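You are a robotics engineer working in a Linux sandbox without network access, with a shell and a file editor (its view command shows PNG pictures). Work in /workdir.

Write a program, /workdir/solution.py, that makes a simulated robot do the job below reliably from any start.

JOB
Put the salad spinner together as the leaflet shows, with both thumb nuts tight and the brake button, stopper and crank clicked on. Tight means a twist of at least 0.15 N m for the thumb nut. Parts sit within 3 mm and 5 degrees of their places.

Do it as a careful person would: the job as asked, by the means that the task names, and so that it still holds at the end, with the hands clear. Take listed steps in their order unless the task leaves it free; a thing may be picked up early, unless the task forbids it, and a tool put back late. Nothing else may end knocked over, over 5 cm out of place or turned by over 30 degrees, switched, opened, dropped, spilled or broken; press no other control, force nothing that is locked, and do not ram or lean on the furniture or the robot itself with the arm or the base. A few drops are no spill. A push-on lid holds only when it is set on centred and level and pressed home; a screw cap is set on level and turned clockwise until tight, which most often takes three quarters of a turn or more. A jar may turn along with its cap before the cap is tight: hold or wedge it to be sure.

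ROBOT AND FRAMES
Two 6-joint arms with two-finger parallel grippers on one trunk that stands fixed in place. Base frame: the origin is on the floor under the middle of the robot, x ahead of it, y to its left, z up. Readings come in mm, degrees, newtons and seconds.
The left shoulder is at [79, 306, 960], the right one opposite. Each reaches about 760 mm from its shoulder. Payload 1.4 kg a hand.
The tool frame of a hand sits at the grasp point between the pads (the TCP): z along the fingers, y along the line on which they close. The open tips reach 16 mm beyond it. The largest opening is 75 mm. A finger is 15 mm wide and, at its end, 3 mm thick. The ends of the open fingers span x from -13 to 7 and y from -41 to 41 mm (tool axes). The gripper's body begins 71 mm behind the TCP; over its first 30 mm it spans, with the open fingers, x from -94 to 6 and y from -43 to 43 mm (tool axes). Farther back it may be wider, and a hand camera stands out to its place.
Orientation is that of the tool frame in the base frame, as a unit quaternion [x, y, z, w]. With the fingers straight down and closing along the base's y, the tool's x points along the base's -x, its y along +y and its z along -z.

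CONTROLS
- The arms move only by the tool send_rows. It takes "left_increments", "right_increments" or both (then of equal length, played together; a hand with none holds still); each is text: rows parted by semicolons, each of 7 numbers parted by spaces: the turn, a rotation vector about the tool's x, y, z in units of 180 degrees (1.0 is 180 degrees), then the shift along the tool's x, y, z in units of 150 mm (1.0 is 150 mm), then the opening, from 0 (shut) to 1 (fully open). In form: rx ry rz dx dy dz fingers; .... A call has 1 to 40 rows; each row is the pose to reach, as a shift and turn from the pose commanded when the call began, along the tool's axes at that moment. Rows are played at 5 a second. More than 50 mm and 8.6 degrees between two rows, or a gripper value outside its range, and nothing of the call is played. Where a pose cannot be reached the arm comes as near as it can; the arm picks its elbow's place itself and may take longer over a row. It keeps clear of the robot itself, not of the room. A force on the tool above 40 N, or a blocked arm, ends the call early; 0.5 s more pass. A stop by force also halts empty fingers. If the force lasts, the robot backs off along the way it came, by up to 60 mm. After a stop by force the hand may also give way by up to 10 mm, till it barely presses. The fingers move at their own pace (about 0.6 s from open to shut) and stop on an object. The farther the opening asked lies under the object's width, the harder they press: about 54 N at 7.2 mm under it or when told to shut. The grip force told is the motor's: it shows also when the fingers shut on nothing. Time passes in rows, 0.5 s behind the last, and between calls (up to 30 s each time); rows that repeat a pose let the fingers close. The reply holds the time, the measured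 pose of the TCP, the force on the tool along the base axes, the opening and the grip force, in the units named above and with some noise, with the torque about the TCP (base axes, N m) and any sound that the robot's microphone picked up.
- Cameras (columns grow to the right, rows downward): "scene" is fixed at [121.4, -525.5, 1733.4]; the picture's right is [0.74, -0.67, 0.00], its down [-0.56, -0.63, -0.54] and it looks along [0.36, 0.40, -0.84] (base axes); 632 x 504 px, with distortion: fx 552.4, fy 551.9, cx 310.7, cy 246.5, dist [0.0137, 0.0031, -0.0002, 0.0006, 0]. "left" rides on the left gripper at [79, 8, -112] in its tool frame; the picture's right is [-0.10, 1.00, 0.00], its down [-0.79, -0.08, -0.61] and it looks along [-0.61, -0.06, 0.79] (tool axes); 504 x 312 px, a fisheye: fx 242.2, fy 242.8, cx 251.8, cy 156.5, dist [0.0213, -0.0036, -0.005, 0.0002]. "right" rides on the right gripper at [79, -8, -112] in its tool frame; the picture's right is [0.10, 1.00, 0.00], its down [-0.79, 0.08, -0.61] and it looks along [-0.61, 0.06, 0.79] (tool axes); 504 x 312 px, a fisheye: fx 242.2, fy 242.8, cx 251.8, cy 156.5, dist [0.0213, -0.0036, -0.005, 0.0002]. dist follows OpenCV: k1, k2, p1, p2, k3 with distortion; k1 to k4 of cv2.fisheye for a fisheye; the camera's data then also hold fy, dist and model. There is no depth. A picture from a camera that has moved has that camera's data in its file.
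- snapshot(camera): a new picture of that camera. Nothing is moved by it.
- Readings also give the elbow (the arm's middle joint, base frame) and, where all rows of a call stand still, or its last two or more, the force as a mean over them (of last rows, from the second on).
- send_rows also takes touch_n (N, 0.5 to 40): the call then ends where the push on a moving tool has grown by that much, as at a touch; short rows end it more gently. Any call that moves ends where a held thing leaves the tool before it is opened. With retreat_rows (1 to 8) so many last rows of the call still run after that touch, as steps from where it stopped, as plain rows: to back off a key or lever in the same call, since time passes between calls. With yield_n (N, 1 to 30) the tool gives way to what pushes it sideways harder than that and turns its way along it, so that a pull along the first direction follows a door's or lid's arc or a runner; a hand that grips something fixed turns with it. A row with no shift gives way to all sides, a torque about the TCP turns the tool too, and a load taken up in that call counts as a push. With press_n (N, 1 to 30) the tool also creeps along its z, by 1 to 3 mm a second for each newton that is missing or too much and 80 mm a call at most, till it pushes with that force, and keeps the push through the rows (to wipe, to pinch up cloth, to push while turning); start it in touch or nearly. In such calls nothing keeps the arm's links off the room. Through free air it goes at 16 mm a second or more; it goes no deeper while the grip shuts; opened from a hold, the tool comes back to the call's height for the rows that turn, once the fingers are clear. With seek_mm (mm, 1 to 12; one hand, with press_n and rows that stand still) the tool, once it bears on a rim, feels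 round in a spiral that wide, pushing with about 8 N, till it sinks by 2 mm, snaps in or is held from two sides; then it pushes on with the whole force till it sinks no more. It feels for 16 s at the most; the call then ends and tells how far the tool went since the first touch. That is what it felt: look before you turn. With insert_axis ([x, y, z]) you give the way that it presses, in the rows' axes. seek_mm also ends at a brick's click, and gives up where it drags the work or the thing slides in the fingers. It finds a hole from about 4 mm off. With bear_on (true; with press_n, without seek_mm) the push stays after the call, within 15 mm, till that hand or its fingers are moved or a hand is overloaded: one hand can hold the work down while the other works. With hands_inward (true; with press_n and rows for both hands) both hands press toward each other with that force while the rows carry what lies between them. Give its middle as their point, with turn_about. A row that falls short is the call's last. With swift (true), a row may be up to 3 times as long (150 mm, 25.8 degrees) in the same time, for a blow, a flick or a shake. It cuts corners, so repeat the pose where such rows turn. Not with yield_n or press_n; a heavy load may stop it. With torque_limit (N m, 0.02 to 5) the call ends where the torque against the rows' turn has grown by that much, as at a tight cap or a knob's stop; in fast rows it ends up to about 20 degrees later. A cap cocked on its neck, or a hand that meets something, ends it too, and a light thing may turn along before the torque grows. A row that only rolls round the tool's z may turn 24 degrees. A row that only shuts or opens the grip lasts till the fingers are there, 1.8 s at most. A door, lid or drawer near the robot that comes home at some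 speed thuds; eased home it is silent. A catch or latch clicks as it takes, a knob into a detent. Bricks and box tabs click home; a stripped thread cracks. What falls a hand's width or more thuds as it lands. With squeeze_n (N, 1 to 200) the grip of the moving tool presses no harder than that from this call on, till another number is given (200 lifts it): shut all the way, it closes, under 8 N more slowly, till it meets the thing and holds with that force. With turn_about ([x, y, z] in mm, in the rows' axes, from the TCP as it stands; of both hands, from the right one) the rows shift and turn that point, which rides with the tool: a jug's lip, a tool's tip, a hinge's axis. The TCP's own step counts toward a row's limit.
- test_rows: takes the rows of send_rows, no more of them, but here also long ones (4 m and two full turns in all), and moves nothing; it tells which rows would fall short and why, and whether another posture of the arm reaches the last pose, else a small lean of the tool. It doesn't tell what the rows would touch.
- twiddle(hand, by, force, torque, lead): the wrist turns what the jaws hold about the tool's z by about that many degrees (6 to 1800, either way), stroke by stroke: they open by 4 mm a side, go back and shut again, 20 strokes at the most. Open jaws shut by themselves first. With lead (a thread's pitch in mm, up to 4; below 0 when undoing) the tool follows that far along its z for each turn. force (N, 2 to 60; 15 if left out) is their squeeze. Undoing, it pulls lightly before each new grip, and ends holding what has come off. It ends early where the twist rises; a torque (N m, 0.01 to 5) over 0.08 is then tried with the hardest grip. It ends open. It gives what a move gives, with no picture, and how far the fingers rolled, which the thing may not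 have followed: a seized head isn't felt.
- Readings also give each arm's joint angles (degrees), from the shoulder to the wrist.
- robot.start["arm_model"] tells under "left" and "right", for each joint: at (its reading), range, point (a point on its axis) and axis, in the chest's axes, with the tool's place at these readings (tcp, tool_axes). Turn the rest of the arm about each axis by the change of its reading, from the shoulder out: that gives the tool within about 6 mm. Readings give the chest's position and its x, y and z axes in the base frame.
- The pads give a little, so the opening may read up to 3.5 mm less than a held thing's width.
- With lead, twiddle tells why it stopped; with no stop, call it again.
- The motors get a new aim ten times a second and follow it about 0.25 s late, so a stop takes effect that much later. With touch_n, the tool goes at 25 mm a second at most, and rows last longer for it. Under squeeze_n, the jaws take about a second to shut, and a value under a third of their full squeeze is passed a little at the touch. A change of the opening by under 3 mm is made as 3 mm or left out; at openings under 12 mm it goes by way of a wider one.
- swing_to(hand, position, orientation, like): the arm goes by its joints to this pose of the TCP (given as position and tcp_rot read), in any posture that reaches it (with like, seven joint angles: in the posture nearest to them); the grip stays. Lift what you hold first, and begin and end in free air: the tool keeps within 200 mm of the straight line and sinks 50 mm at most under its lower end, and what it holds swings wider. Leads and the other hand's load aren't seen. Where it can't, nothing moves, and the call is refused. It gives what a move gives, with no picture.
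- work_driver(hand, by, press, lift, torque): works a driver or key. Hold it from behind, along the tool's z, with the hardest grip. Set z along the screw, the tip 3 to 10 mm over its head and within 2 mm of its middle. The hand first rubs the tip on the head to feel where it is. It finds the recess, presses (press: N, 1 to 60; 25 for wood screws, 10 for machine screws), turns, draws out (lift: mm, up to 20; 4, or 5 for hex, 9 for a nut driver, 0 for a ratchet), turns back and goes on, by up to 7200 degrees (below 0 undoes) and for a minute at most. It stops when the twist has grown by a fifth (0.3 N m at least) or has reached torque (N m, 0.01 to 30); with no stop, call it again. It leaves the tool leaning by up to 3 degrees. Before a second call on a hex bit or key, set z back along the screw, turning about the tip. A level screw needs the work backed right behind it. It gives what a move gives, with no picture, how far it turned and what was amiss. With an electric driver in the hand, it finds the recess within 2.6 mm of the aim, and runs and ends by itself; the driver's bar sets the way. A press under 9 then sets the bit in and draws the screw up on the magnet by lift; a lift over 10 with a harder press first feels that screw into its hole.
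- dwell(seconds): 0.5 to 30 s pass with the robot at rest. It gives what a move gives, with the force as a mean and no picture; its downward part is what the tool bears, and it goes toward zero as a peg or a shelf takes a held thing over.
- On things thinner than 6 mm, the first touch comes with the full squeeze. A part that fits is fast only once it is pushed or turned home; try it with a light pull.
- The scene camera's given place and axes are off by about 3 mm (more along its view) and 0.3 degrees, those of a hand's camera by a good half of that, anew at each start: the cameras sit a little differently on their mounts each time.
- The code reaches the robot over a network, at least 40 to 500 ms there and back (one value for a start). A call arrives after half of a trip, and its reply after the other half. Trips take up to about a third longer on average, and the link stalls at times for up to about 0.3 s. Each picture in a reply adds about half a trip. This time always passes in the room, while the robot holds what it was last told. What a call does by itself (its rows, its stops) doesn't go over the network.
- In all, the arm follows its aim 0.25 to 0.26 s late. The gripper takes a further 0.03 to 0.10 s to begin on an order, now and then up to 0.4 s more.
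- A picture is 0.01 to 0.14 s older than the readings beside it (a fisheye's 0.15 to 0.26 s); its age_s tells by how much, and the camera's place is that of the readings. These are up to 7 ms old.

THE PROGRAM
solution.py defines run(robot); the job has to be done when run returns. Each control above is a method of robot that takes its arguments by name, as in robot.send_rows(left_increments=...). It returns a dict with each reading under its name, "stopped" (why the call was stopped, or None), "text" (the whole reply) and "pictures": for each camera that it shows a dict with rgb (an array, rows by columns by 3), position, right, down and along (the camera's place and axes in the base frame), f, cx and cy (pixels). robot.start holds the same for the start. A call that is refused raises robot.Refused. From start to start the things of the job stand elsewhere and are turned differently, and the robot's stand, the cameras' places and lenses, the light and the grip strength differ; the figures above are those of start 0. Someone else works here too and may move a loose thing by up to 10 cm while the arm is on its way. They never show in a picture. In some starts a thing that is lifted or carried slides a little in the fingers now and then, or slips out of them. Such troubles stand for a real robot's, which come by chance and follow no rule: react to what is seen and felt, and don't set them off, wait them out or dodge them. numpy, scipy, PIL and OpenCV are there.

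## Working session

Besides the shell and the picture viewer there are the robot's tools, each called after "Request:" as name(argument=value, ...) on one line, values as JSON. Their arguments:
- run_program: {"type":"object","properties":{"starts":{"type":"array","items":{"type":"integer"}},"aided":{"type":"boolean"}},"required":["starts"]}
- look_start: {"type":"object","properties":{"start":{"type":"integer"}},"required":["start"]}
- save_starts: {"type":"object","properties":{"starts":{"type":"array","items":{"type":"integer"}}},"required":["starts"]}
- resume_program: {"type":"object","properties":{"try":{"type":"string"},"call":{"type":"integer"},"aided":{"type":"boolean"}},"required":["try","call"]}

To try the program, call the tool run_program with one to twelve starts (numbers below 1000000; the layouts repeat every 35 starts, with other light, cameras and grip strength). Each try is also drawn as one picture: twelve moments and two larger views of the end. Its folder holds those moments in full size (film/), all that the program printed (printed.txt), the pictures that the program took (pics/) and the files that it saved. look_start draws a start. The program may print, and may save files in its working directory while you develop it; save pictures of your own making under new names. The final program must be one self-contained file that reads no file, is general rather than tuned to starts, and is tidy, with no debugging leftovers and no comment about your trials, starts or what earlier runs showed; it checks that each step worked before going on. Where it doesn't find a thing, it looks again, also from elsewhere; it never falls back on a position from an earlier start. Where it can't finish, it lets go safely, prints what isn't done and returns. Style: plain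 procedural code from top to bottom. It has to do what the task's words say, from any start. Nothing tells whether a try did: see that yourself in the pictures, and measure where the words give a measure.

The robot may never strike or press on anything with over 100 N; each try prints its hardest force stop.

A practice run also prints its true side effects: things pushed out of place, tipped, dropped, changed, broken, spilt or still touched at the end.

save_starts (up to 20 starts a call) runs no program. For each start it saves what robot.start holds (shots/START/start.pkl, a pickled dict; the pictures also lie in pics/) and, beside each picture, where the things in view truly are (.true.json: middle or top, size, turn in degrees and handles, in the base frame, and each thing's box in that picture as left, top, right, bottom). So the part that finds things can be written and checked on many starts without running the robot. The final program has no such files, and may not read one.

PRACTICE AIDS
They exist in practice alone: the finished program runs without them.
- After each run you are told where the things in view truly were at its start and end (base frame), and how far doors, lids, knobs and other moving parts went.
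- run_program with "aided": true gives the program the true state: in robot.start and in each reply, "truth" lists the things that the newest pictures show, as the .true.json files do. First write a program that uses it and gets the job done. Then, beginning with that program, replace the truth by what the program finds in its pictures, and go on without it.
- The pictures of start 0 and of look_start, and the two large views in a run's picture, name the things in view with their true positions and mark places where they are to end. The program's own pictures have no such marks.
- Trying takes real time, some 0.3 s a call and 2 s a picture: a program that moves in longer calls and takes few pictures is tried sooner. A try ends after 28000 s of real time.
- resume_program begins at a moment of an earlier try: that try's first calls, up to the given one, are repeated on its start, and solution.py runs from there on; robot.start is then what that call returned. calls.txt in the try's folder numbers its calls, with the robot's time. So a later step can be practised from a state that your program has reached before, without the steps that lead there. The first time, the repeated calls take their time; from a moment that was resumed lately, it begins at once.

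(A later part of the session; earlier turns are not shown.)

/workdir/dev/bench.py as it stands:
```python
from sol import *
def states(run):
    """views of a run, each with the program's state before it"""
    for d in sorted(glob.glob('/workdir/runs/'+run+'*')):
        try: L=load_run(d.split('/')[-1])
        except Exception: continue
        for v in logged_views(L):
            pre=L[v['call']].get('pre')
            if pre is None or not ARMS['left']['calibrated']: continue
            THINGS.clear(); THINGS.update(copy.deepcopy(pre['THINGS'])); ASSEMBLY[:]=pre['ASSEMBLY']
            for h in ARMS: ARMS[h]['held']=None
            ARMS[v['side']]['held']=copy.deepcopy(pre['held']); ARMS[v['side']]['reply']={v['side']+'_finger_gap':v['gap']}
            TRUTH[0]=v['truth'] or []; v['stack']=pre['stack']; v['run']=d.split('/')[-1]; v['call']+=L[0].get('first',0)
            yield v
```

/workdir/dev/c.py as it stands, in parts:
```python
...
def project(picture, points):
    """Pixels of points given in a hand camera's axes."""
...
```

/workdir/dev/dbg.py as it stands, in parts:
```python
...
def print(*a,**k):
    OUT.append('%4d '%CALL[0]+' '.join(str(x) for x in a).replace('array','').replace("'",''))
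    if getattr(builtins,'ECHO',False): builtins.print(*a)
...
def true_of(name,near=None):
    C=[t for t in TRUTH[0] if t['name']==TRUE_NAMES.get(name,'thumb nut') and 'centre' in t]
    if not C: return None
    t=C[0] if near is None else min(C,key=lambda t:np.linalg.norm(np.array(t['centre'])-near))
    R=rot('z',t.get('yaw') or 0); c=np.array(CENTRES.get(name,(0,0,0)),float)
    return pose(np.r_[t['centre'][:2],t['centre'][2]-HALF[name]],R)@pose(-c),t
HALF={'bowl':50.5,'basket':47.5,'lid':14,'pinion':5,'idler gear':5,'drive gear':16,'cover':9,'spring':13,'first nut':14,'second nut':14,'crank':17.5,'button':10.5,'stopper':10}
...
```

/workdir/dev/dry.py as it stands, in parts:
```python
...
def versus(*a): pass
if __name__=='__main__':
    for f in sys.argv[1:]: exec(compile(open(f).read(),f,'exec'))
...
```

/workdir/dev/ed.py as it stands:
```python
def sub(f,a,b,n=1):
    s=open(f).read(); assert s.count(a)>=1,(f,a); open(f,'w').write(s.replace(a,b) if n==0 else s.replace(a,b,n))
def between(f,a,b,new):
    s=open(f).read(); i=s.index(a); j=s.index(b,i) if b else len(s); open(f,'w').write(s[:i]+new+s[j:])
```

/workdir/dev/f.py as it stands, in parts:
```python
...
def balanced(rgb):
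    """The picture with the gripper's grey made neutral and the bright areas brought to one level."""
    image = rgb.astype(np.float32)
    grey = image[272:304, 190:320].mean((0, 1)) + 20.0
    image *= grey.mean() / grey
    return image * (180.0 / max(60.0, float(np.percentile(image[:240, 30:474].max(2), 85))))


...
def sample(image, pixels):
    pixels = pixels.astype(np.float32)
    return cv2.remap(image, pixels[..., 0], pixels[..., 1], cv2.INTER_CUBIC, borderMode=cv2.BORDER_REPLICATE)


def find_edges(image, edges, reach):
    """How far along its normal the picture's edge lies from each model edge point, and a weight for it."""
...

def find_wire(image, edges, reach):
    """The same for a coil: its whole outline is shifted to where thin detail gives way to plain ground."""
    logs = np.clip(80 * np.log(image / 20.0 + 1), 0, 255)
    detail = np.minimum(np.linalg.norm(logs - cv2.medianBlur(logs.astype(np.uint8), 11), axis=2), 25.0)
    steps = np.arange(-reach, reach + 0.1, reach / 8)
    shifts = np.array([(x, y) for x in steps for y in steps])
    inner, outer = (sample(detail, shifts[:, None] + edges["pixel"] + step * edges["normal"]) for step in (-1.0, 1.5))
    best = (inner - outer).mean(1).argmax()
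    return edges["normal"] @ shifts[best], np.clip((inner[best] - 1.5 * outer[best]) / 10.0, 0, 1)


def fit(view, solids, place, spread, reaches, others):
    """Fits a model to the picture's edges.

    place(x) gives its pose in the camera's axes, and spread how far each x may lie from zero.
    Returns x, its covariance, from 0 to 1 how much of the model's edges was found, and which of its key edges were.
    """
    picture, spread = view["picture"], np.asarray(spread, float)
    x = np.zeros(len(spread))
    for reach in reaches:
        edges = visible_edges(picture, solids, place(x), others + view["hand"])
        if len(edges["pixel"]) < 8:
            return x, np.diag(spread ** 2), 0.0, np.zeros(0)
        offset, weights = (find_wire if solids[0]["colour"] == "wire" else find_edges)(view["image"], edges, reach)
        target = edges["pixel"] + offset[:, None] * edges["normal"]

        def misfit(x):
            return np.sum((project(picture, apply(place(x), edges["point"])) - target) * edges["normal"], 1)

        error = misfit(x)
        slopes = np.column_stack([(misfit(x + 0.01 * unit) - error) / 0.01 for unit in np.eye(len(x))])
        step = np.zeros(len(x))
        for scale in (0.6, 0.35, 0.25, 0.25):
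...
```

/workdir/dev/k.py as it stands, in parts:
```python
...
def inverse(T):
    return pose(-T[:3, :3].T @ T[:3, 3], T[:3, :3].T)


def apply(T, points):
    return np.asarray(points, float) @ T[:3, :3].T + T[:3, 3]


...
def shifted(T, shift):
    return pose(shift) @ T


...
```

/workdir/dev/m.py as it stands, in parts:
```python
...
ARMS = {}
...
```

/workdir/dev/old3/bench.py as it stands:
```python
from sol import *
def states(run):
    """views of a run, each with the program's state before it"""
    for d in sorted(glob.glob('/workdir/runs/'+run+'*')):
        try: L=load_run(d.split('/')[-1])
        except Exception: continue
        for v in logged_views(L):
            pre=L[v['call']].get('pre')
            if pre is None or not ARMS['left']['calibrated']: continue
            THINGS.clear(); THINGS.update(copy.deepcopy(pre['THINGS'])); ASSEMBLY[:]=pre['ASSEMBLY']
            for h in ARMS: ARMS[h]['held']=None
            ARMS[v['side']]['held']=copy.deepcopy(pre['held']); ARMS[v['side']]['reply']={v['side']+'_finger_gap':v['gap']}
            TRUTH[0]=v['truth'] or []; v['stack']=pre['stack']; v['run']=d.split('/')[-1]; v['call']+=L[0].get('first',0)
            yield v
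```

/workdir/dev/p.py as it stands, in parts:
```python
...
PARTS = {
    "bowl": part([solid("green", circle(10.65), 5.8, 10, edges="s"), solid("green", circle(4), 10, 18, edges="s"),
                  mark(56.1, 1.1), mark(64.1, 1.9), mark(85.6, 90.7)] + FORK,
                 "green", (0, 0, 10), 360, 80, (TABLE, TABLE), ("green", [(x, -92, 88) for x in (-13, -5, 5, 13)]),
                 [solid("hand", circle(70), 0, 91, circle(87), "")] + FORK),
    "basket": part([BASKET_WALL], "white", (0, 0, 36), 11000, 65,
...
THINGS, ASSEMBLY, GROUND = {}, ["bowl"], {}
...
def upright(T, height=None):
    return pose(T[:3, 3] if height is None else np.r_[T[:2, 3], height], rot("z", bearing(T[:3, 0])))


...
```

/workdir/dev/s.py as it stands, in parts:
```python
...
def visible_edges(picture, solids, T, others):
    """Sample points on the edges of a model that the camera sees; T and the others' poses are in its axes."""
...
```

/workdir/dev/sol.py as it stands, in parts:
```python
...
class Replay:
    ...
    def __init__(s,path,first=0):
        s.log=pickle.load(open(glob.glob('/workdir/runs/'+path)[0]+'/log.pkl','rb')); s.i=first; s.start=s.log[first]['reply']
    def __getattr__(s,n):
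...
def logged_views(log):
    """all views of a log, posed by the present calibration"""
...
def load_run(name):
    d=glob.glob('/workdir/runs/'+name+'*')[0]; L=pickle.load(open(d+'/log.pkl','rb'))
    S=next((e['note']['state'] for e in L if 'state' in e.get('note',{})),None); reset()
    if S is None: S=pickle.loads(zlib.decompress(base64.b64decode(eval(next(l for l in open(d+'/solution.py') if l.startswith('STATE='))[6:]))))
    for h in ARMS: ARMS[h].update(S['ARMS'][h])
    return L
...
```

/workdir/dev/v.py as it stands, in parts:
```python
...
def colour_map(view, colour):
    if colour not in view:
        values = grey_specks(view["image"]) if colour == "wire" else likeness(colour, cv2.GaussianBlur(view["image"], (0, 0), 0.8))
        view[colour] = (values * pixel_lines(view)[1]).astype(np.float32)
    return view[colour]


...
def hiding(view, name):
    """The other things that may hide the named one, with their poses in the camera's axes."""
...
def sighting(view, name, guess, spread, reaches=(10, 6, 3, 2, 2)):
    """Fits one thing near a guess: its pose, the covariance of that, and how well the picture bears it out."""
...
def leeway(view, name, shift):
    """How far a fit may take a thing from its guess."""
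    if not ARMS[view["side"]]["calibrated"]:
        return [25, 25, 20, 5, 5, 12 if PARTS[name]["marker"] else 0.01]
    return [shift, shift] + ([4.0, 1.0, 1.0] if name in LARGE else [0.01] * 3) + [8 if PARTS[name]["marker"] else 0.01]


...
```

View /tmp/a.png

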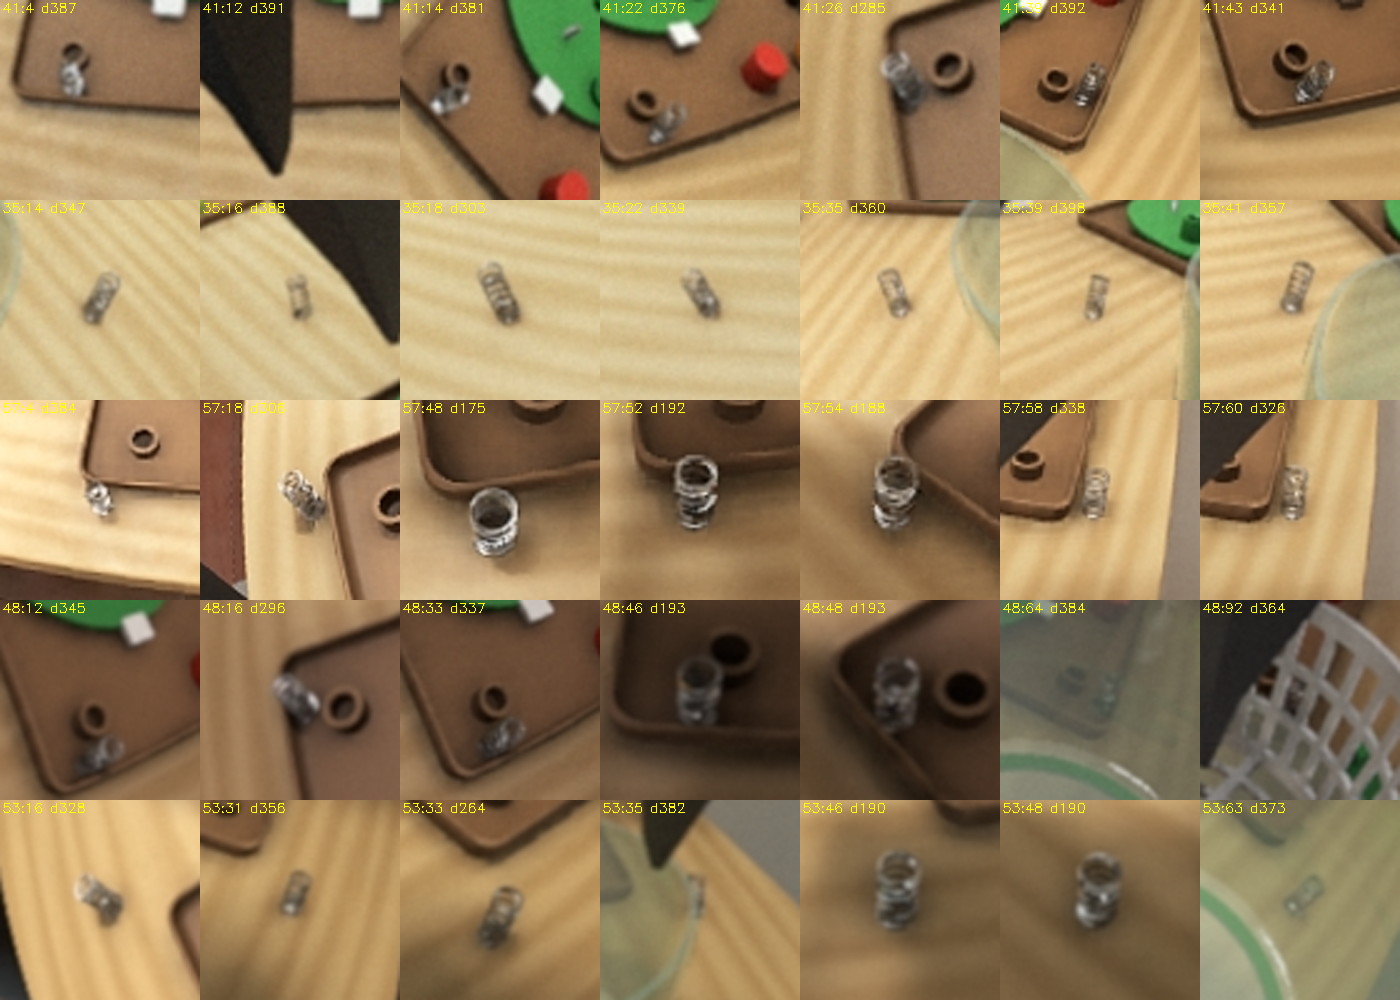

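```bash
cd /workdir/dev; cat > t41.py <<'E'
from sol import *
# data set: all views with their state, for the spring work
out={}
for d in sorted(glob.glob('/workdir/runs/03[5-8]*')):
    run=d.split('/')[-1]
    try: L=pickle.load(open(d+'/log.pkl','rb'))
    except Exception: continue
    if L[0].get('first'): continue
    try: L=load_run(run); cal=True
    except Exception as e:
        cal=False
        # replay the calibration
        print(run,'no state',repr(e)[:50]); continue
    V=logged_views(L)
    print(run,len(V),sum('pre' in L[v['call']] for v in V))
E
python3 t41.py; grep -n "spring" ../runs/038_start35/out.txt | head -70 | cut -c1-150
```

```text
035_start31 164 0
035_start33 97 0
035_start9 118 0
036_start0 80 80
036_start11 150 150
036_start22 no state StopIteration()
036_start31 160 160
036_start33 143 143
036_start9 144 144
038_start35 188 188
038_start41 no state StopIteration()
038_start43 143 143
038_start48 144 144
038_start53 150 150
038_start54 100 100
038_start57 214 214
038_start64 47 47
2:  46   look spring right (q0.65, ([-8.1,  6.4, -0. , -0. , -0. ,  0. ]), E[-4.7 2.2 -0.0 y0 t0])
3:  48   look spring right (q0.71, ([ 6.1, -4.3,  0. ,  0. ,  0. , -0. ]), E[1.4 -2.1 -0.0 y0 t0])
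5:  58   look spring right (q0.53, ([ 7.2,  1.1,  0. , -0. ,  0. , -0. ]), E[7.6 -0.1 0.0 y0 t0])
6:  60   look spring right (q0.76, ([-5.6, -0.6, -0. ,  0. , -0. , -0. ]), E[2.0 -0.7 -0.0 y0 t0])
7:  81 trouble: the spring wasnt found
9: 130   look spring right (q0.58, ([-0.5, -1.5, -0. ,  0. , -0. , -0. ]), E[0.4 -1.2 -0.0 y0 t0])
10: 132   look spring right (q0.63, ([ 2.8, -1.1,  0. ,  0. ,  0. , -0. ]), E[3.2 -2.4 0.0 y0 t0])
11: 132 vs truth: bowl [ 1.7 -1.1  0. ] y-0.1; lid [-0.4 -1.1 -0.6] y-0.0; basket [ 4.4 -0.4  0. ]; cover [ 1.8 -1.5  0. ] y-0.6; drive gear [ 3.3  1.
554: 841   look spring right (q0.51, ([-6.9,  0.1, -0. , -0. , -0. ,  0. ]), E[-3.7 -2.3 -0.0 y0 t0])
555: 841 plan spring right cost 3.5 grip [ 0.  0. 15.] q [ 10.  67. -41. -48.   8.  12.] [ 26.  39. -12. -50.   1.  -5.] tilt 24
556: 843   pick look spring q0.56 [ 0.3 -3.1 -0.   0.  -0.  -0. ] E[-3.4 -5.4 -0.0 y0 t0]
557: 845   pick look spring q0.58 [ 6.2  3.9  0.  -0.   0.  -0. ] E[3.2 -1.3 -0.6 y0 t0]
561: 853   held spring q0.69 [-1.  -0.1  0.  -0.  -0.   0. ] gap 11.2 E[-1.1 -2.4 3.5 y0 t2]
562: 855   held spring q0.48 [ 1.3  0.6  0.   0.   0.  -0. ] gap 11.2 E[-0.2 -2.2 4.3 y0 t2]
564: 857   held spring q0.55 [ 1.9 -2.9  0.   0.2 -0.1 -0. ] gap 11.2 E[-1.7 -4.0 2.4 y0 t1]
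575: 867   insert spring try 0 0 0 height 18.0
576: 871   held spring q0.49 [ 1.3 -3.4  0.   0.2 -0.1 -0. ] gap 11.3 E[-2.9 -6.6 -0.0 y0 t1]
584: 879   insert spring try 0 0 0 height 15.4
585: 883   held spring q0.52 [-0.1 -3.9  0.   0.2 -0.2  0. ] gap 11.3 E[-5.1 -7.8 -3.0 y0 t1]
596: 894   insert spring try 2.5 0 0 height 12.4
597: 898   held spring q0.44 [ 0.8 -2.7  0.   0.1 -0.1  0. ] gap 11.3 E[-6.5 -9.2 -4.4 y0 t2]
605: 905   insert spring try -2.5 0 0 height 10.6
606: 909   held spring q0.49 [-3.5  3.5 -0.  -0.4 -0.   0. ] gap 11.3 E[-5.3 -5.1 -2.5 y0 t1]
614: 919   insert spring try 0 2.2 0 height 13.1
615: 923   held spring q0.53 [-1.5  5.  -0.  -0.2  0.2  0. ] gap 11.3 E[-2.1 -2.9 1.7 y0 t2]
623: 931   insert spring try 0 -2.2 0 height 16.6
624: 935   held spring q0.43 [ 1.4  2.7 -0.  -0.   0.2 -0. ] gap 11.3 E[-0.3 -2.0 3.4 y0 t2]
633: 943   insert spring try 5 0 0 height 18.1
634: 947   held spring q0.45 [ 3.2 -1.   0.   0.3  0.  -0. ] gap 11.3 E[0.3 -5.4 2.2 y0 t1]
643: 955   insert spring try -5 0 0 height 18.3
644: 959   held spring q0.55 [-1.8  1.2 -0.  -0.1  0.   0. ] gap 11.3 E[0.0 -4.0 2.8 y0 t1]
653: 967   insert spring try 3 2.5 0 height 18.9
654: 971   held spring q0.49 [ 0.6 -3.5  0.   0.1 -0.1 -0. ] gap 11.3 E[-1.4 -5.3 1.1 y0 t2]
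663: 980   insert spring try -3 -2.5 0 height -2.1
665: 985   check spring right True q0.69 [-5.3 -1.1 -0.   0.  -0.   0. ] R[-0.1 -0.1 -3.0 y-167 t0]
667: 987   check spring right True q0.65 [-1.3 -3.5 -0.   0.  -0.   0. ] R[-0.1 -0.1 -3.0 y-167 t0]
668: 987 == spring call 987 t 2277.9
760:1106 all done; troubles: [  81 trouble: the spring wasnt found]
```

```bash
cd /workdir/dev; python3 - <<'E'
import json,glob
import numpy as np
for s in range(35):
    seen={}
    for f in glob.glob('/workdir/shots/%d/pics/*.true.json'%s):
        J=json.load(open(f))
        J=J if isinstance(J,list) else J.get('things',J)
        for t in J: seen[t['name']]=t
    sp=seen.get('brake spring')
    print(s,sp and (sp['centre'],sp['foot_top_z']),end=' | ')
E
```

```text
0 ([620.0, -186.0, 753.0], [740.0, 766.0]) | 1 ([493.0, -90.0, 753.0], [740.0, 766.0]) | 2 ([413.0, -71.0, 753.0], [740.0, 766.0]) | 3 ([301.0, -245.0, 753.0], [740.0, 766.0]) | 4 ([363.0, -158.0, 753.0], [740.0, 766.0]) | 5 ([446.0, -120.0, 753.0], [740.0, 766.0]) | 6 ([416.0, -196.0, 757.0], [744.0, 770.0]) | 7 ([354.0, -94.0, 753.0], [740.0, 766.0]) | 8 ([390.0, -204.0, 753.0], [740.0, 766.0]) | 9 ([439.0, -225.0, 753.0], [740.0, 766.0]) | 10 ([400.0, -109.0, 753.0], [740.0, 766.0]) | 11 ([329.0, -84.0, 753.0], [740.0, 766.0]) | 12 ([355.0, -98.0, 753.0], [740.0, 766.0]) | 13 ([306.0, -211.0, 757.0], [744.0, 770.0]) | 14 ([447.0, -207.0, 753.0], [740.0, 766.0]) | 15 ([471.0, -146.0, 753.0], [740.0, 766.0]) | 16 ([586.0, -153.0, 753.0], [740.0, 766.0]) | 17 ([278.0, -183.0, 753.0], [740.0, 766.0]) | 18 ([288.0, -267.0, 753.0], [740.0, 766.0]) | 19 ([377.0, -276.0, 753.0], [740.0, 766.0]) | 20 ([299.0, -326.0, 753.0], [740.0, 766.0]) | 21 ([461.0, -223.0, 753.0], [740.0, 766.0]) | 22 ([409.0, -213.0, 753.0], [740.0, 766.0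]) | 23 ([515.0, -124.0, 753.0], [740.0, 766.0]) | 24 ([303.0, -177.0, 753.0], [740.0, 766.0]) | 25 ([454.0, -189.0, 753.0], [740.0, 766.0]) | 26 ([254.0, -222.0, 753.0], [740.0, 766.0]) | 27 ([450.0, -20.0, 753.0], [740.0, 766.0]) | 28 ([368.0, -60.0, 753.0], [740.0, 766.0]) | 29 None | 30 ([551.0, -81.0, 753.0], [740.0, 766.0]) | 31 ([422.0, -35.0, 753.0], [740.0, 766.0]) | 32 ([434.0, -194.0, 753.0], [740.0, 766.0]) | 33 ([257.0, -209.0, 753.0], [740.0, 766.0]) | 34 ([438.0, -212.0, 757.0], [744.0, 770.0]) | 
```

```bash
cd /workdir/dev; cat > t42.py <<'E'
from bench import *
# data set of spring views: (view, true pose, held?, THINGS)
data=[]
for run in ['036','038']:
    for v in states(run):
        r=true_of('spring')
        if not r: continue
        c3=apply(inverse(v['camera']),apply(r[0],(0,0,13)))
        c=project(v['picture'],c3)
        if np.linalg.norm(c3)>450 or not(15<c[0]<489 and 10<c[1]<260): continue
        held=ARMS[v['side']]['held']
        data.append(dict(view={k:v[k] for k in ('picture','side','joints','gap','tool','camera','hand','call','run','stack')},true=r[0],tilt=r[1].get('tilt'),held=copy.deepcopy(held),things=copy.deepcopy(dict(THINGS)),assembly=list(ASSEMBLY),errors=ARMS[v['side']]['errors'].copy(),
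             truths={n:(true_of(n,THINGS[n][:3,3] if n in THINGS else None) or [None])[0] for n in HALF}))
pickle.dump(data,open('spring.pkl','wb'))
from collections import Counter
print(len(data),Counter((d['view']['stack'][-1],d['view']['stack'][-2]) for d in data))
E
python3 t42.py; ls -la spring.pkl; cat > t43.py <<'E'
from sol import *
data=pickle.load(open('spring.pkl','rb'))
sel=[d for d in data if eval(sys.argv[1])]
from collections import Counter
cnt=Counter(); I=[]
for d in sel:
    v=d['view']; cnt[v['run']]+=1
    if cnt[v['run']]>int(sys.argv[2]): continue
    c=project(v['picture'],apply(inverse(v['camera']),apply(d['true'],(0,0,13))))
    half=40; x0=int(np.clip(c[0]-half,0,504-2*half)); y0=int(np.clip(c[1]-half,0,312-2*half))
    im=cv2.resize(v['picture']['rgb'][y0:y0+2*half,x0:x0+2*half,::-1],None,fx=2.5,fy=2.5,interpolation=cv2.INTER_CUBIC)[::-1,::-1].copy()
    cv2.putText(im,'%s:%d'%(v['run'][-2:],v['call']),(2,12),0,.45,(0,255,255)); I.append(im)
cols=8
while len(I)%cols: I.append(I[0]*0)
cv2.imwrite('/tmp/a.png',np.vstack([np.hstack(I[i:i+cols]) for i in range(0,len(I),cols)]))
E
python3 t43.py "(d['held'] and d['held']['name']=='spring') or ('pick' in d['view']['stack'] and np.linalg.norm((d['view']['tool']-d['true'])[:2,3])<20 and d['true'][2,3]<760)" 5
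```

```text
648 Counter({('hover', 'insert'): 197, ('tighten', 'persist'): 65, ('close_look', 'locate'): 64, ('shows_in_place', 'fit_part'): 64, ('look_from', 'survey_side'): 64, ('close_look', 'confirm'): 44, ('survey_side', 'survey'): 40, ('pick', 'put_in'): 38, ('pick', 'place_bowl'): 24, ('pick', 'fit_part'): 20, ('seek', 'locate'): 16, ('place_bowl', 'persist'): 8, ('put_in', 'fit_part'): 2, ('fit_part', 'persist'): 1, ('seek', 'survey'): 1})
-rw-r--r-- 1 agent agent 309480789 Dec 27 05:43 spring.pkl
```

View /tmp/a.png

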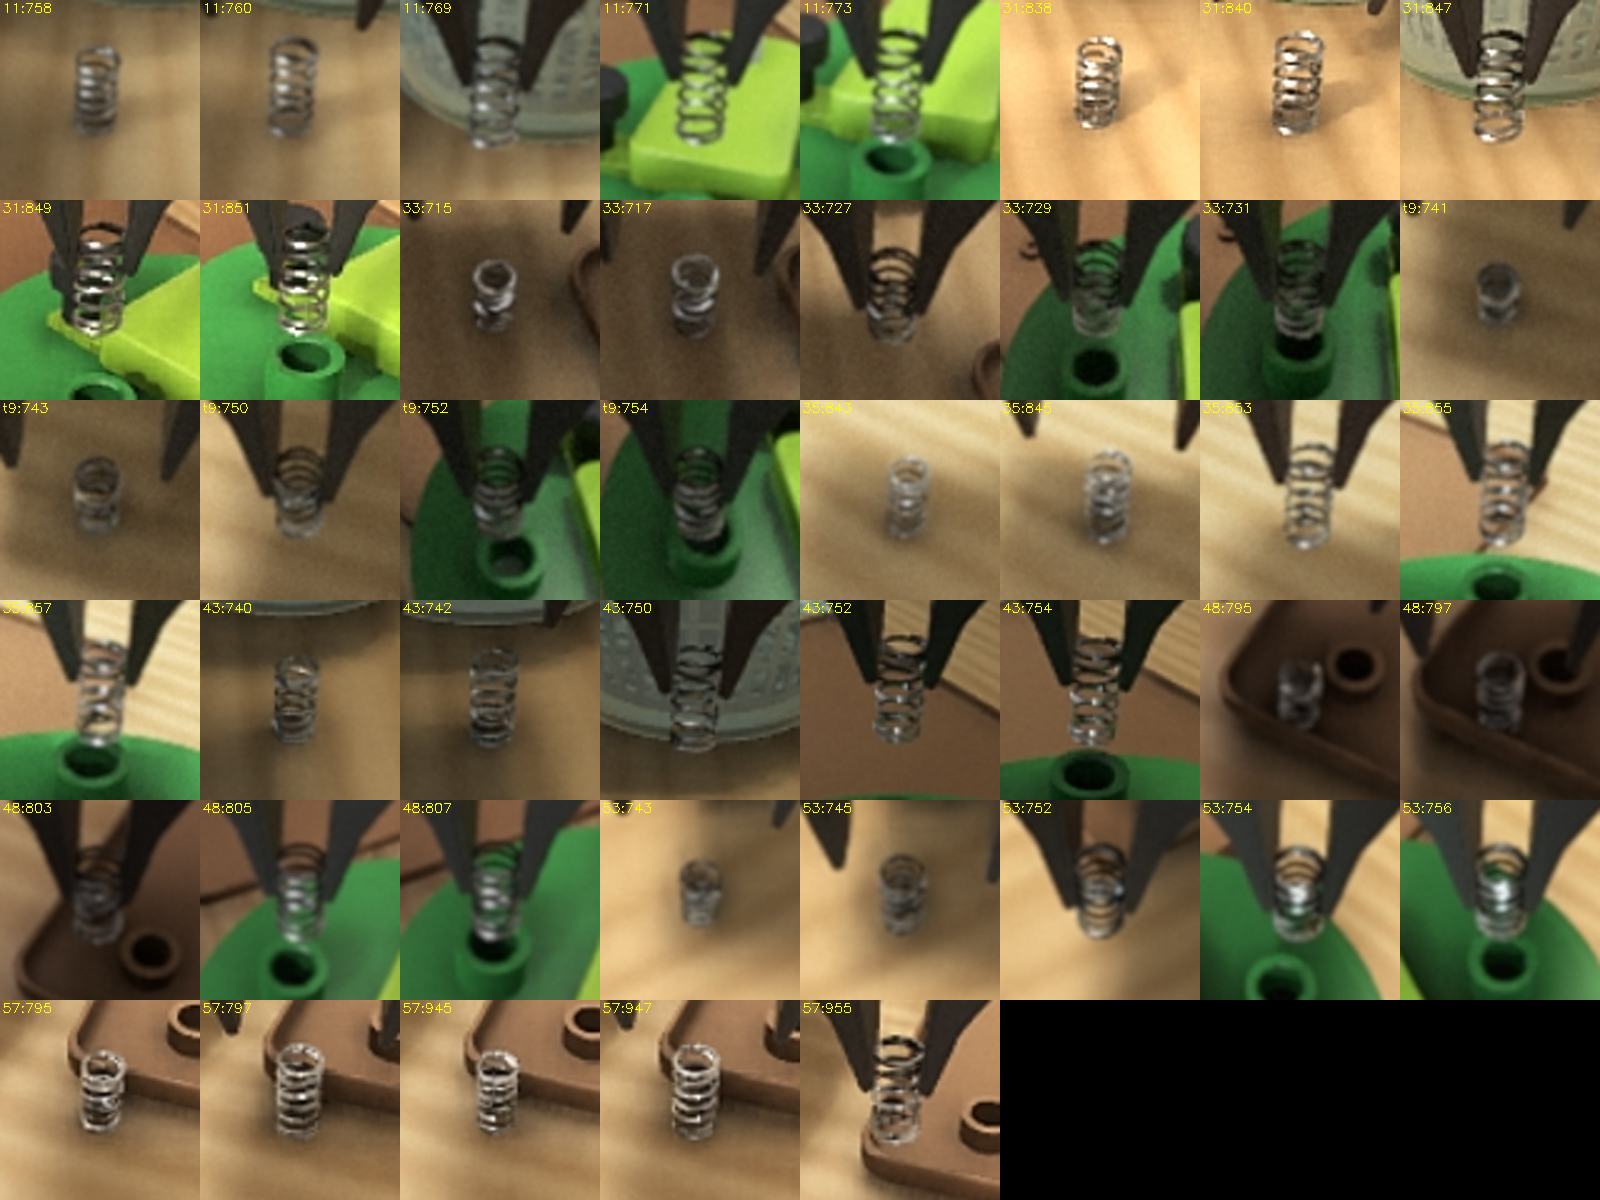

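```bash
cd /workdir/dev; cat > t44.py <<'E'
from sol import *
data=pickle.load(open('spring.pkl','rb'))
def feats(image):
    sm=cv2.GaussianBlur(image,(0,0),0.6)
    logs=np.log(sm+8.0)
    tint=logs[...,::2]-logs[...,1:2]
    ground=np.dstack([cv2.medianBlur(np.clip(128+80*tint[...,k],0,255).astype(np.uint8),41) for k in (0,1)])/80.0-1.6
    depth=np.maximum(np.linalg.norm(ground,axis=2),1e-3)
    loss=(depth-np.sum(tint*ground,2)/depth)/np.maximum(depth,0.3)
    # thin detail
    lum=np.log(cv2.GaussianBlur(image.mean(2),(0,0),0.6)+12)
    el=cv2.getStructuringElement(cv2.MORPH_ELLIPSE,(7,7))
    top=lum-cv2.morphologyEx(lum,cv2.MORPH_OPEN,el); bot=cv2.morphologyEx(lum,cv2.MORPH_CLOSE,el)-lum
    # grey top hat
    warm=(logs[...,0]+logs[...,1])/2-logs[...,2]
    sat=logs.max(2)-logs.min(2)
    el2=cv2.getStructuringElement(cv2.MORPH_ELLIPSE,(31,31))
    sat2=cv2.GaussianBlur(sat,(0,0),0.7)
    gh=(cv2.morphologyEx(sat2,cv2.MORPH_CLOSE,el2)-sat2)
    return [np.clip(2.5*loss,0,1),np.clip((top+bot)/0.3,0,1),np.clip(gh/0.3,0,1)]
if __name__=='__main__':
    from collections import Counter
    sel=[d for d in data if eval(sys.argv[1])]
    cnt=Counter(); I=[]
    for d in sel:
        v=d['view']; cnt[v['run']]+=1
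        if cnt[v['run']] not in eval(sys.argv[2]): continue
        c=project(v['picture'],apply(inverse(v['camera']),apply(d['true'],(0,0,13))))
        half=40; x0=int(np.clip(c[0]-half,0,504-2*half)); y0=int(np.clip(c[1]-half,0,312-2*half))
        img=balanced(v['picture']['rgb'])
        for m in [np.clip(img[...,::-1],0,255).astype(np.uint8)]+[np.dstack([(f*255).astype(np.uint8)]*3) for f in feats(img)]:
            im=cv2.resize(m[y0:y0+2*half,x0:x0+2*half],None,fx=1.6,fy=1.6,interpolation=cv2.INTER_CUBIC)[::-1,::-1].copy(); I.append(im)
        cv2.putText(I[-4],'%s:%d'%(v['run'][-2:],v['call']),(2,12),0,.45,(0,255,255))
    cols=12
    while len(I)%cols: I.append(I[0]*0)
    cv2.imwrite('/tmp/a.png',np.vstack([np.hstack(I[i:i+cols]) for i in range(0,len(I),cols)]))
E
python3 t44.py "(d['held'] and d['held']['name']=='spring') or ('pick' in d['view']['stack'] and np.linalg.norm((d['view']['tool']-d['true'])[:2,3])<20 and d['true'][2,3]<760)" "(1,3,5)"
```

```text
(no output)
```

View /tmp/a.png

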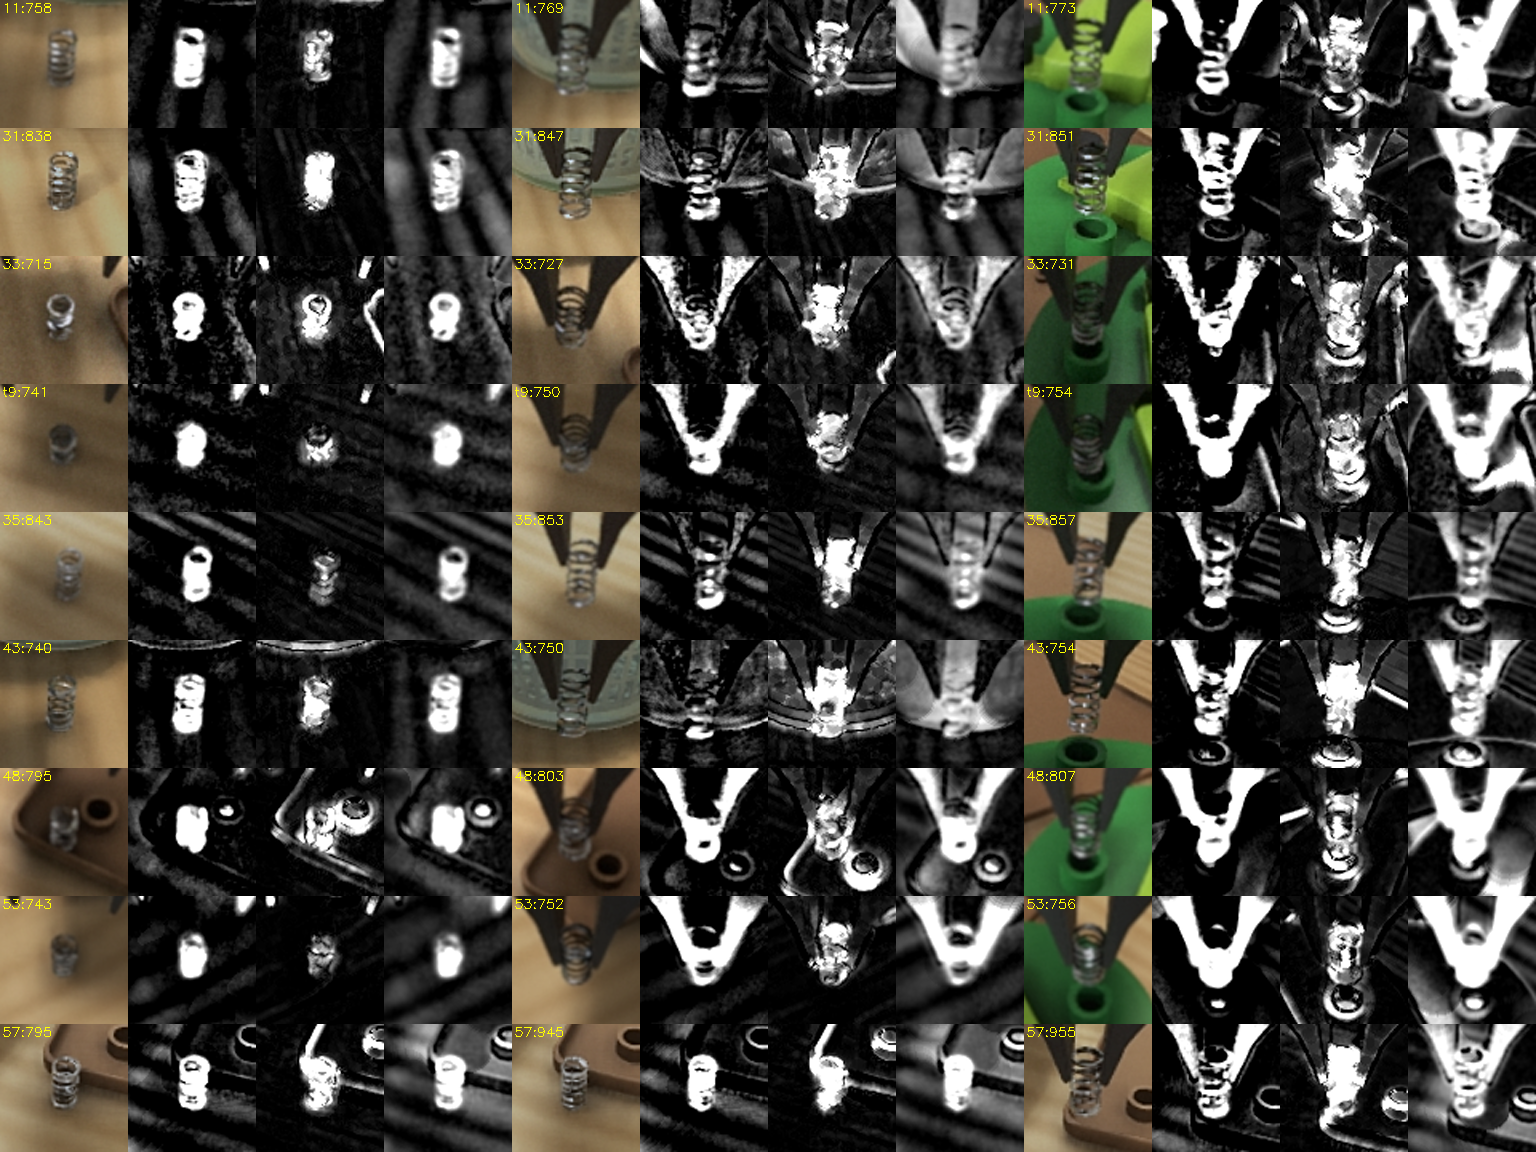

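```bash
cd /workdir/dev; mkdir -p old4; cp k.py c.py s.py f.py p.py m.py v.py g.py h.py j1.py j2.py old4/; python3 - <<'E'
from ed import *
between('f.py','def find_wire(','def fit(','''def find_wire(specks, edges, reach):
    """The same for a coil: its whole outline is shifted to where it best encloses a grey speck."""
    steps = np.arange(-reach, reach + 0.1, reach / 8)
    shifts = np.array([(x, y) for x in steps for y in steps])
    inner, outer = (np.mean([sample(specks, shifts[:, None] + edges["pixel"] + step * edges["normal"]) for step in band], 0)
                    for band in ((-0.5, -1.5, -2.5), (1.0, 2.0, 3.0)))
    score = (inner - outer).mean(1)
    share = np.exp((score - score.max()) / 0.02)
    return edges["normal"] @ (share @ shifts / share.sum()), np.clip((inner - outer)[score.argmax()] * 1.5 - 0.2, 0, 1)


''')
sub('f.py','''        offset, weights = (find_wire if solids[0]["colour"] == "wire" else find_edges)(view["image"], edges, reach)
''','''        wire = solids[0]["colour"] == "wire"
        offset, weights = find_wire(colour_map(view, "wire"), edges, reach) if wire else find_edges(view["image"], edges, reach)
''')
E
cat ed.py; grep -n "def fit" -B3 f.py | head; cat > t45.py <<'E'
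from sol import *
data=pickle.load(open('spring.pkl','rb'))
def setup(d):
    v=dict(d['view']); v['image']=balanced(v['picture']['rgb'])
    THINGS.clear(); THINGS.update(copy.deepcopy(d['things'])); ASSEMBLY[:]=d['assembly']
    for h in ARMS: ARMS[h].update(held=None,calibrated=True)
    ARMS[v['side']].update(held=copy.deepcopy(d['held']),errors=d['errors'],reply={v['side']+'_finger_gap':v['gap']})
    return v
if __name__=='__main__':
  rng=np.random.default_rng(0); rows={}
  for d in data:
    v=d['view']; dist=np.linalg.norm((v['camera']-d['true'])[:3,3])
    if d['true'][2,3]>746 or dist>float(sys.argv[2]) or dist<float(sys.argv[1]) or (d['held'] and d['held']['name']=='spring'): continue
    v=setup(d); T=upright(d['true'],744 if d['true'][2,3]>742 else 740)
    if len(visible_edges(v['picture'],PARTS['spring']['solids'],inverse(v['camera'])@T,hiding(v,'spring')+v['hand'])['pixel'])<20: continue
    s=sighting(v,'spring',shifted(T,np.r_[rng.normal(0,3,2),0]),leeway(v,'spring',6))
    rows.setdefault(v['run'][-7:],[]).append('%d:%.2f(%.1f %.1f)'%(dist,s['quality'],*(s['pose']-T)[:2,3]))
  for k,r in rows.items(): print(k,' '.join(r[:14]))
E
python3 t45.py 0 240; python3 t45.py 240 420
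```

```text
def sub(f,a,b,n=1):
    s=open(f).read(); assert s.count(a)>=1,(f,a); open(f,'w').write(s.replace(a,b) if n==0 else s.replace(a,b,n))
def between(f,a,b,new):
    s=open(f).read(); i=s.index(a); j=s.index(b,i) if b else len(s); open(f,'w').write(s[:i]+new+s[j:])
83-    return edges["normal"] @ (share @ shifts / share.sum()), np.clip((inner - outer)[score.argmax()] * 1.5 - 0.2, 0, 1)
84-
85-
86:def fit(view, solids, place, spread, reaches, others):
_start0 233:0.91(2.5 -1.6) 229:0.86(4.8 -1.0)
start11 202:0.91(1.5 0.8) 202:0.83(0.7 1.2) 236:0.91(2.3 0.5) 191:0.91(-0.7 2.9) 175:0.91(-1.4 4.1)
start31 203:0.91(2.3 2.7) 198:0.86(0.5 4.3) 233:0.81(1.2 3.5) 187:0.91(2.2 5.7) 170:0.91(1.7 5.4)
start33 205:0.91(0.8 0.4) 203:0.91(-0.1 0.9) 237:0.73(0.4 -0.4) 210:0.91(-0.6 0.8) 188:0.86(-0.6 0.8)
_start9 225:0.76(0.2 2.3) 237:0.91(0.7 2.2) 232:0.91(-0.2 0.5) 208:0.91(-0.2 -0.2) 187:0.91(-0.4 -0.5)
start35 229:0.61(3.1 -1.7) 233:0.88(2.8 -1.4) 224:0.71(3.4 -1.5) 234:0.78(2.4 -1.4) 230:0.66(3.7 -2.3) 238:0.91(1.7 -1.7) 204:0.91(1.9 -2.8) 185:0.81(1.9 -2.7)
start43 232:0.91(-0.4 -0.7) 202:0.91(-0.6 -0.8) 194:0.91(-1.0 -0.9) 178:0.91(-1.2 -0.6)
start48 204:0.86(1.5 -0.5) 204:0.91(0.7 1.2) 235:0.91(1.2 -1.0) 208:0.91(0.7 -0.9) 187:0.91(1.4 -0.0)
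start53 201:0.91(2.2 -0.3) 201:0.91(1.4 0.8) 233:0.91(1.8 -0.8) 208:0.91(-0.4 -1.1) 186:0.78(-0.5 -1.2)
start54 201:0.91(0.3 0.9) 200:0.91(0.1 0.4)
start57 187:0.91(1.4 0.6) 203:0.91(1.3 0.4) 200:0.91(0.3 1.4) 224:0.38(-0.1 3.5) 206:0.30(-2.5 6.8) 206:0.51(-0.3 4.1) 231:0.88(2.7 -1.2) 196:0.91(2.2 -0.6) 178:0.91(2.1 0.1) 217:0.91(1.3 0.2) 194:0.91(1.3 0.1) 211:0.91(2.3 -0.8) 219:0.91(1.4 -0.1) 195:0.91(1.6 0.1)
start64 204:0.91(0.8 2.5) 204:0.91(-0.2 1.7)
_start0 356:0.91(3.2 -2.6) 397:0.61(-0.4 -4.6) 312:0.78(7.3 0.6) 352:0.88(4.6 -0.7) 368:0.88(2.4 -6.1) 406:0.78(-0.8 -0.2) 365:0.88(1.3 -2.1) 300:0.78(3.7 -0.9) 300:0.38(3.2 -0.2) 289:0.48(4.3 6.1) 289:0.28(4.2 5.3) 356:0.91(1.9 -4.2)
start11 274:0.91(-1.6 1.8) 373:0.91(-1.0 0.5) 410:0.76(-1.8 -2.6) 322:0.58(-1.0 -4.7) 349:0.78(-1.7 -3.9) 396:0.76(-3.1 -1.0) 283:0.91(-0.1 -0.9) 357:0.91(0.4 -1.5) 309:0.91(-1.4 -0.0) 281:0.91(-1.3 -0.6) 280:0.91(-1.6 -0.3) 281:0.91(-2.0 -0.4) 281:0.91(-2.0 -0.2) 283:0.91(-1.6 -0.4)
start31 383:0.91(3.1 0.5) 373:0.91(-0.2 2.7) 306:0.91(1.7 1.3) 411:0.91(2.5 -2.3) 342:0.71(-1.3 -2.4) 315:0.91(1.1 -1.2) 318:0.78(1.3 -0.9) 301:0.91(2.7 -0.2) 255:0.76(2.4 -1.6) 298:0.77(-1.1 -1.7) 315:0.71(0.3 -3.2) 318:0.63(0.0 -0.4) 318:0.83(0.6 0.6) 317:0.76(0.2 -1.0)
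start33 329:0.91(-1.0 -0.3) 396:0.88(-0.6 -2.9) 335:0.91(-0.8 -2.9) 264:0.91(-0.9 -0.4) 240:0.91(-0.8 -0.5) 254:0.91(0.0 -0.2) 344:0.86(-0.6 -5.1) 389:0.76(-0.8 -6.3) 372:0.73(1.4 3.1) 357:0.76(1.3 -3.2) 337:0.78(0.5 -3.9) 366:0.73(-1.4 -4.5) 348:0.66(-1.4 -6.6) 365:0.86(-0.7 -3.1)
_start9 402:0.91(2.0 -0.1) 342:0.91(0.8 -1.2) 292:0.91(0.5 0.0) 312:0.91(0.6 3.4) 353:0.74(1.6 -1.6) 263:0.91(-0.5 0.9) 260:0.83(-0.4 -0.1) 312:0.91(-0.2 0.9) 284:0.87(-1.1 -0.7) 275:0.91(0.6 -0.5) 258:0.91(-2.2 0.7) 348:0.83(-0.3 1.2) 350:0.81(-0.7 0.4) 327:0.81(-0.8 0.7)
start35 355:0.76(2.0 -2.1) 395:0.15(0.2 0.4) 311:0.58(5.5 0.2) 348:0.53(5.0 -0.1) 368:0.78(2.9 -4.0) 404:0.61(-0.9 1.7) 364:0.63(6.0 -4.7) 261:0.53(4.2 -0.6) 398:0.66(6.2 0.6) 355:0.81(4.2 -1.1) 394:0.23(-0.6 -0.7) 309:0.53(4.6 0.3) 349:0.53(4.4 -1.5) 368:0.61(2.1 -4.0)
start43 396:0.91(-0.6 -2.9) 358:0.91(-0.0 -1.7) 413:0.91(0.8 -1.9) 321:0.71(-1.3 -4.0) 263:0.91(0.3 -1.3) 353:0.91(-1.0 -2.6) 418:0.91(0.0 2.3) 273:0.91(-0.9 1.8) 257:0.91(-1.0 1.1) 260:0.91(-0.7 1.2) 278:0.91(-0.3 -1.1) 302:0.91(-1.4 -0.9) 278:0.91(-1.4 -1.5) 277:0.91(-1.1 -1.3)
start48 355:0.91(-0.5 -1.1) 307:0.81(-0.5 0.9) 411:0.91(-0.4 -1.9) 347:0.91(-1.2 -2.2) 356:0.91(0.8 -3.7) 336:0.80(1.5 -6.7) 334:0.91(0.3 -4.3) 318:0.91(2.1 -4.8) 363:0.91(1.1 -2.2) 350:0.91(1.5 -2.6) 396:0.87(-1.3 -5.1)
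start53 337:0.91(0.2 0.1) 337:0.91(0.2 0.1) 365:0.86(1.8 -1.6) 274:0.88(1.6 -3.5) 348:0.78(2.0 -0.5) 273:0.91(1.0 0.4) 259:0.91(0.2 0.4) 279:0.91(1.4 -0.6) 324:0.91(-0.5 0.2) 299:0.91(-0.8 -0.7) 285:0.83(-1.7 0.4) 292:0.73(-1.9 1.1) 324:0.68(-1.9 -3.6) 361:0.78(2.0 -3.4)
start54 375:0.91(0.6 0.0) 344:0.73(-1.3 -1.9) 351:0.91(-1.1 0.6) 413:0.53(4.4 -7.2) 298:0.81(6.1 -4.9) 303:0.66(6.7 -4.9) 258:0.61(5.0 -5.4)
start57 396:0.91(-1.4 -2.5) 316:0.91(2.1 0.1) 412:0.91(3.9 -3.8) 332:0.91(4.2 -1.9) 346:0.91(1.8 -2.0) 334:0.91(2.2 -2.9) 328:0.86(3.0 -5.3) 338:0.91(5.0 -3.6) 321:0.91(5.1 -2.5) 304:0.91(0.1 0.9) 277:0.91(-0.3 0.5) 281:0.91(-0.6 0.9) 278:0.91(-0.4 0.6) 276:0.91(-0.5 0.6)
start64 414:0.89(-6.7 2.4) 340:0.91(-1.5 0.9) 368:0.86(-0.5 -1.5) 331:0.83(-0.3 -0.6) 341:0.91(-0.9 1.3) 390:0.81(0.9 -1.0) 401:0.91(-4.1 7.3) 372:0.91(-2.3 0.8) 367:0.91(-6.2 1.4) 411:0.91(-4.3 1.1) 408:0.91(-4.7 1.9) 387:0.91(-4.3 0.6) 337:0.53(-2.1 1.4) 411:0.91(-5.2 0.6)
```

```bash
cd /workdir/dev; cat > t46.py <<'E'
from t45 import *
rng=np.random.default_rng(0); I=[]
for d in data:
    v=d['view']; dist=np.linalg.norm((v['camera']-d['true'])[:3,3])
    if d['true'][2,3]>746 or dist>400 or (d['held'] and d['held']['name']=='spring'): continue
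    v=setup(d); T=upright(d['true'],744 if d['true'][2,3]>742 else 740)
    if len(visible_edges(v['picture'],PARTS['spring']['solids'],inverse(v['camera'])@T,hiding(v,'spring')+v['hand'])['pixel'])<20: continue
    s=sighting(v,'spring',shifted(T,np.r_[rng.normal(0,3,2),0]),leeway(v,'spring',6))
    if s['quality']<0.62:
        c=project(v['picture'],apply(inverse(v['camera']),apply(d['true'],(0,0,13))))
        half=40; x0=int(np.clip(c[0]-half,0,504-2*half)); y0=int(np.clip(c[1]-half,0,312-2*half))
        for m in [np.clip(v['image'][...,::-1],0,255).astype(np.uint8),np.dstack([(colour_map(v,'wire')*255).astype(np.uint8)]*3)]:
            I.append(cv2.resize(m[y0:y0+2*half,x0:x0+2*half],None,fx=1.6,fy=1.6,interpolation=cv2.INTER_CUBIC)[::-1,::-1].copy())
        cv2.putText(I[-2],'%s:%d %.2f'%(v['run'][-2:],v['call'],s['quality']),(2,12),0,.45,(0,255,255))
cols=12; I=I[:72]
while len(I)%cols: I.append(I[0]*0)
cv2.imwrite('/tmp/a.png',np.vstack([np.hstack(I[i:i+cols]) for i in range(0,len(I),cols)]))
E
python3 t46.py
```

```text
(no output)
```

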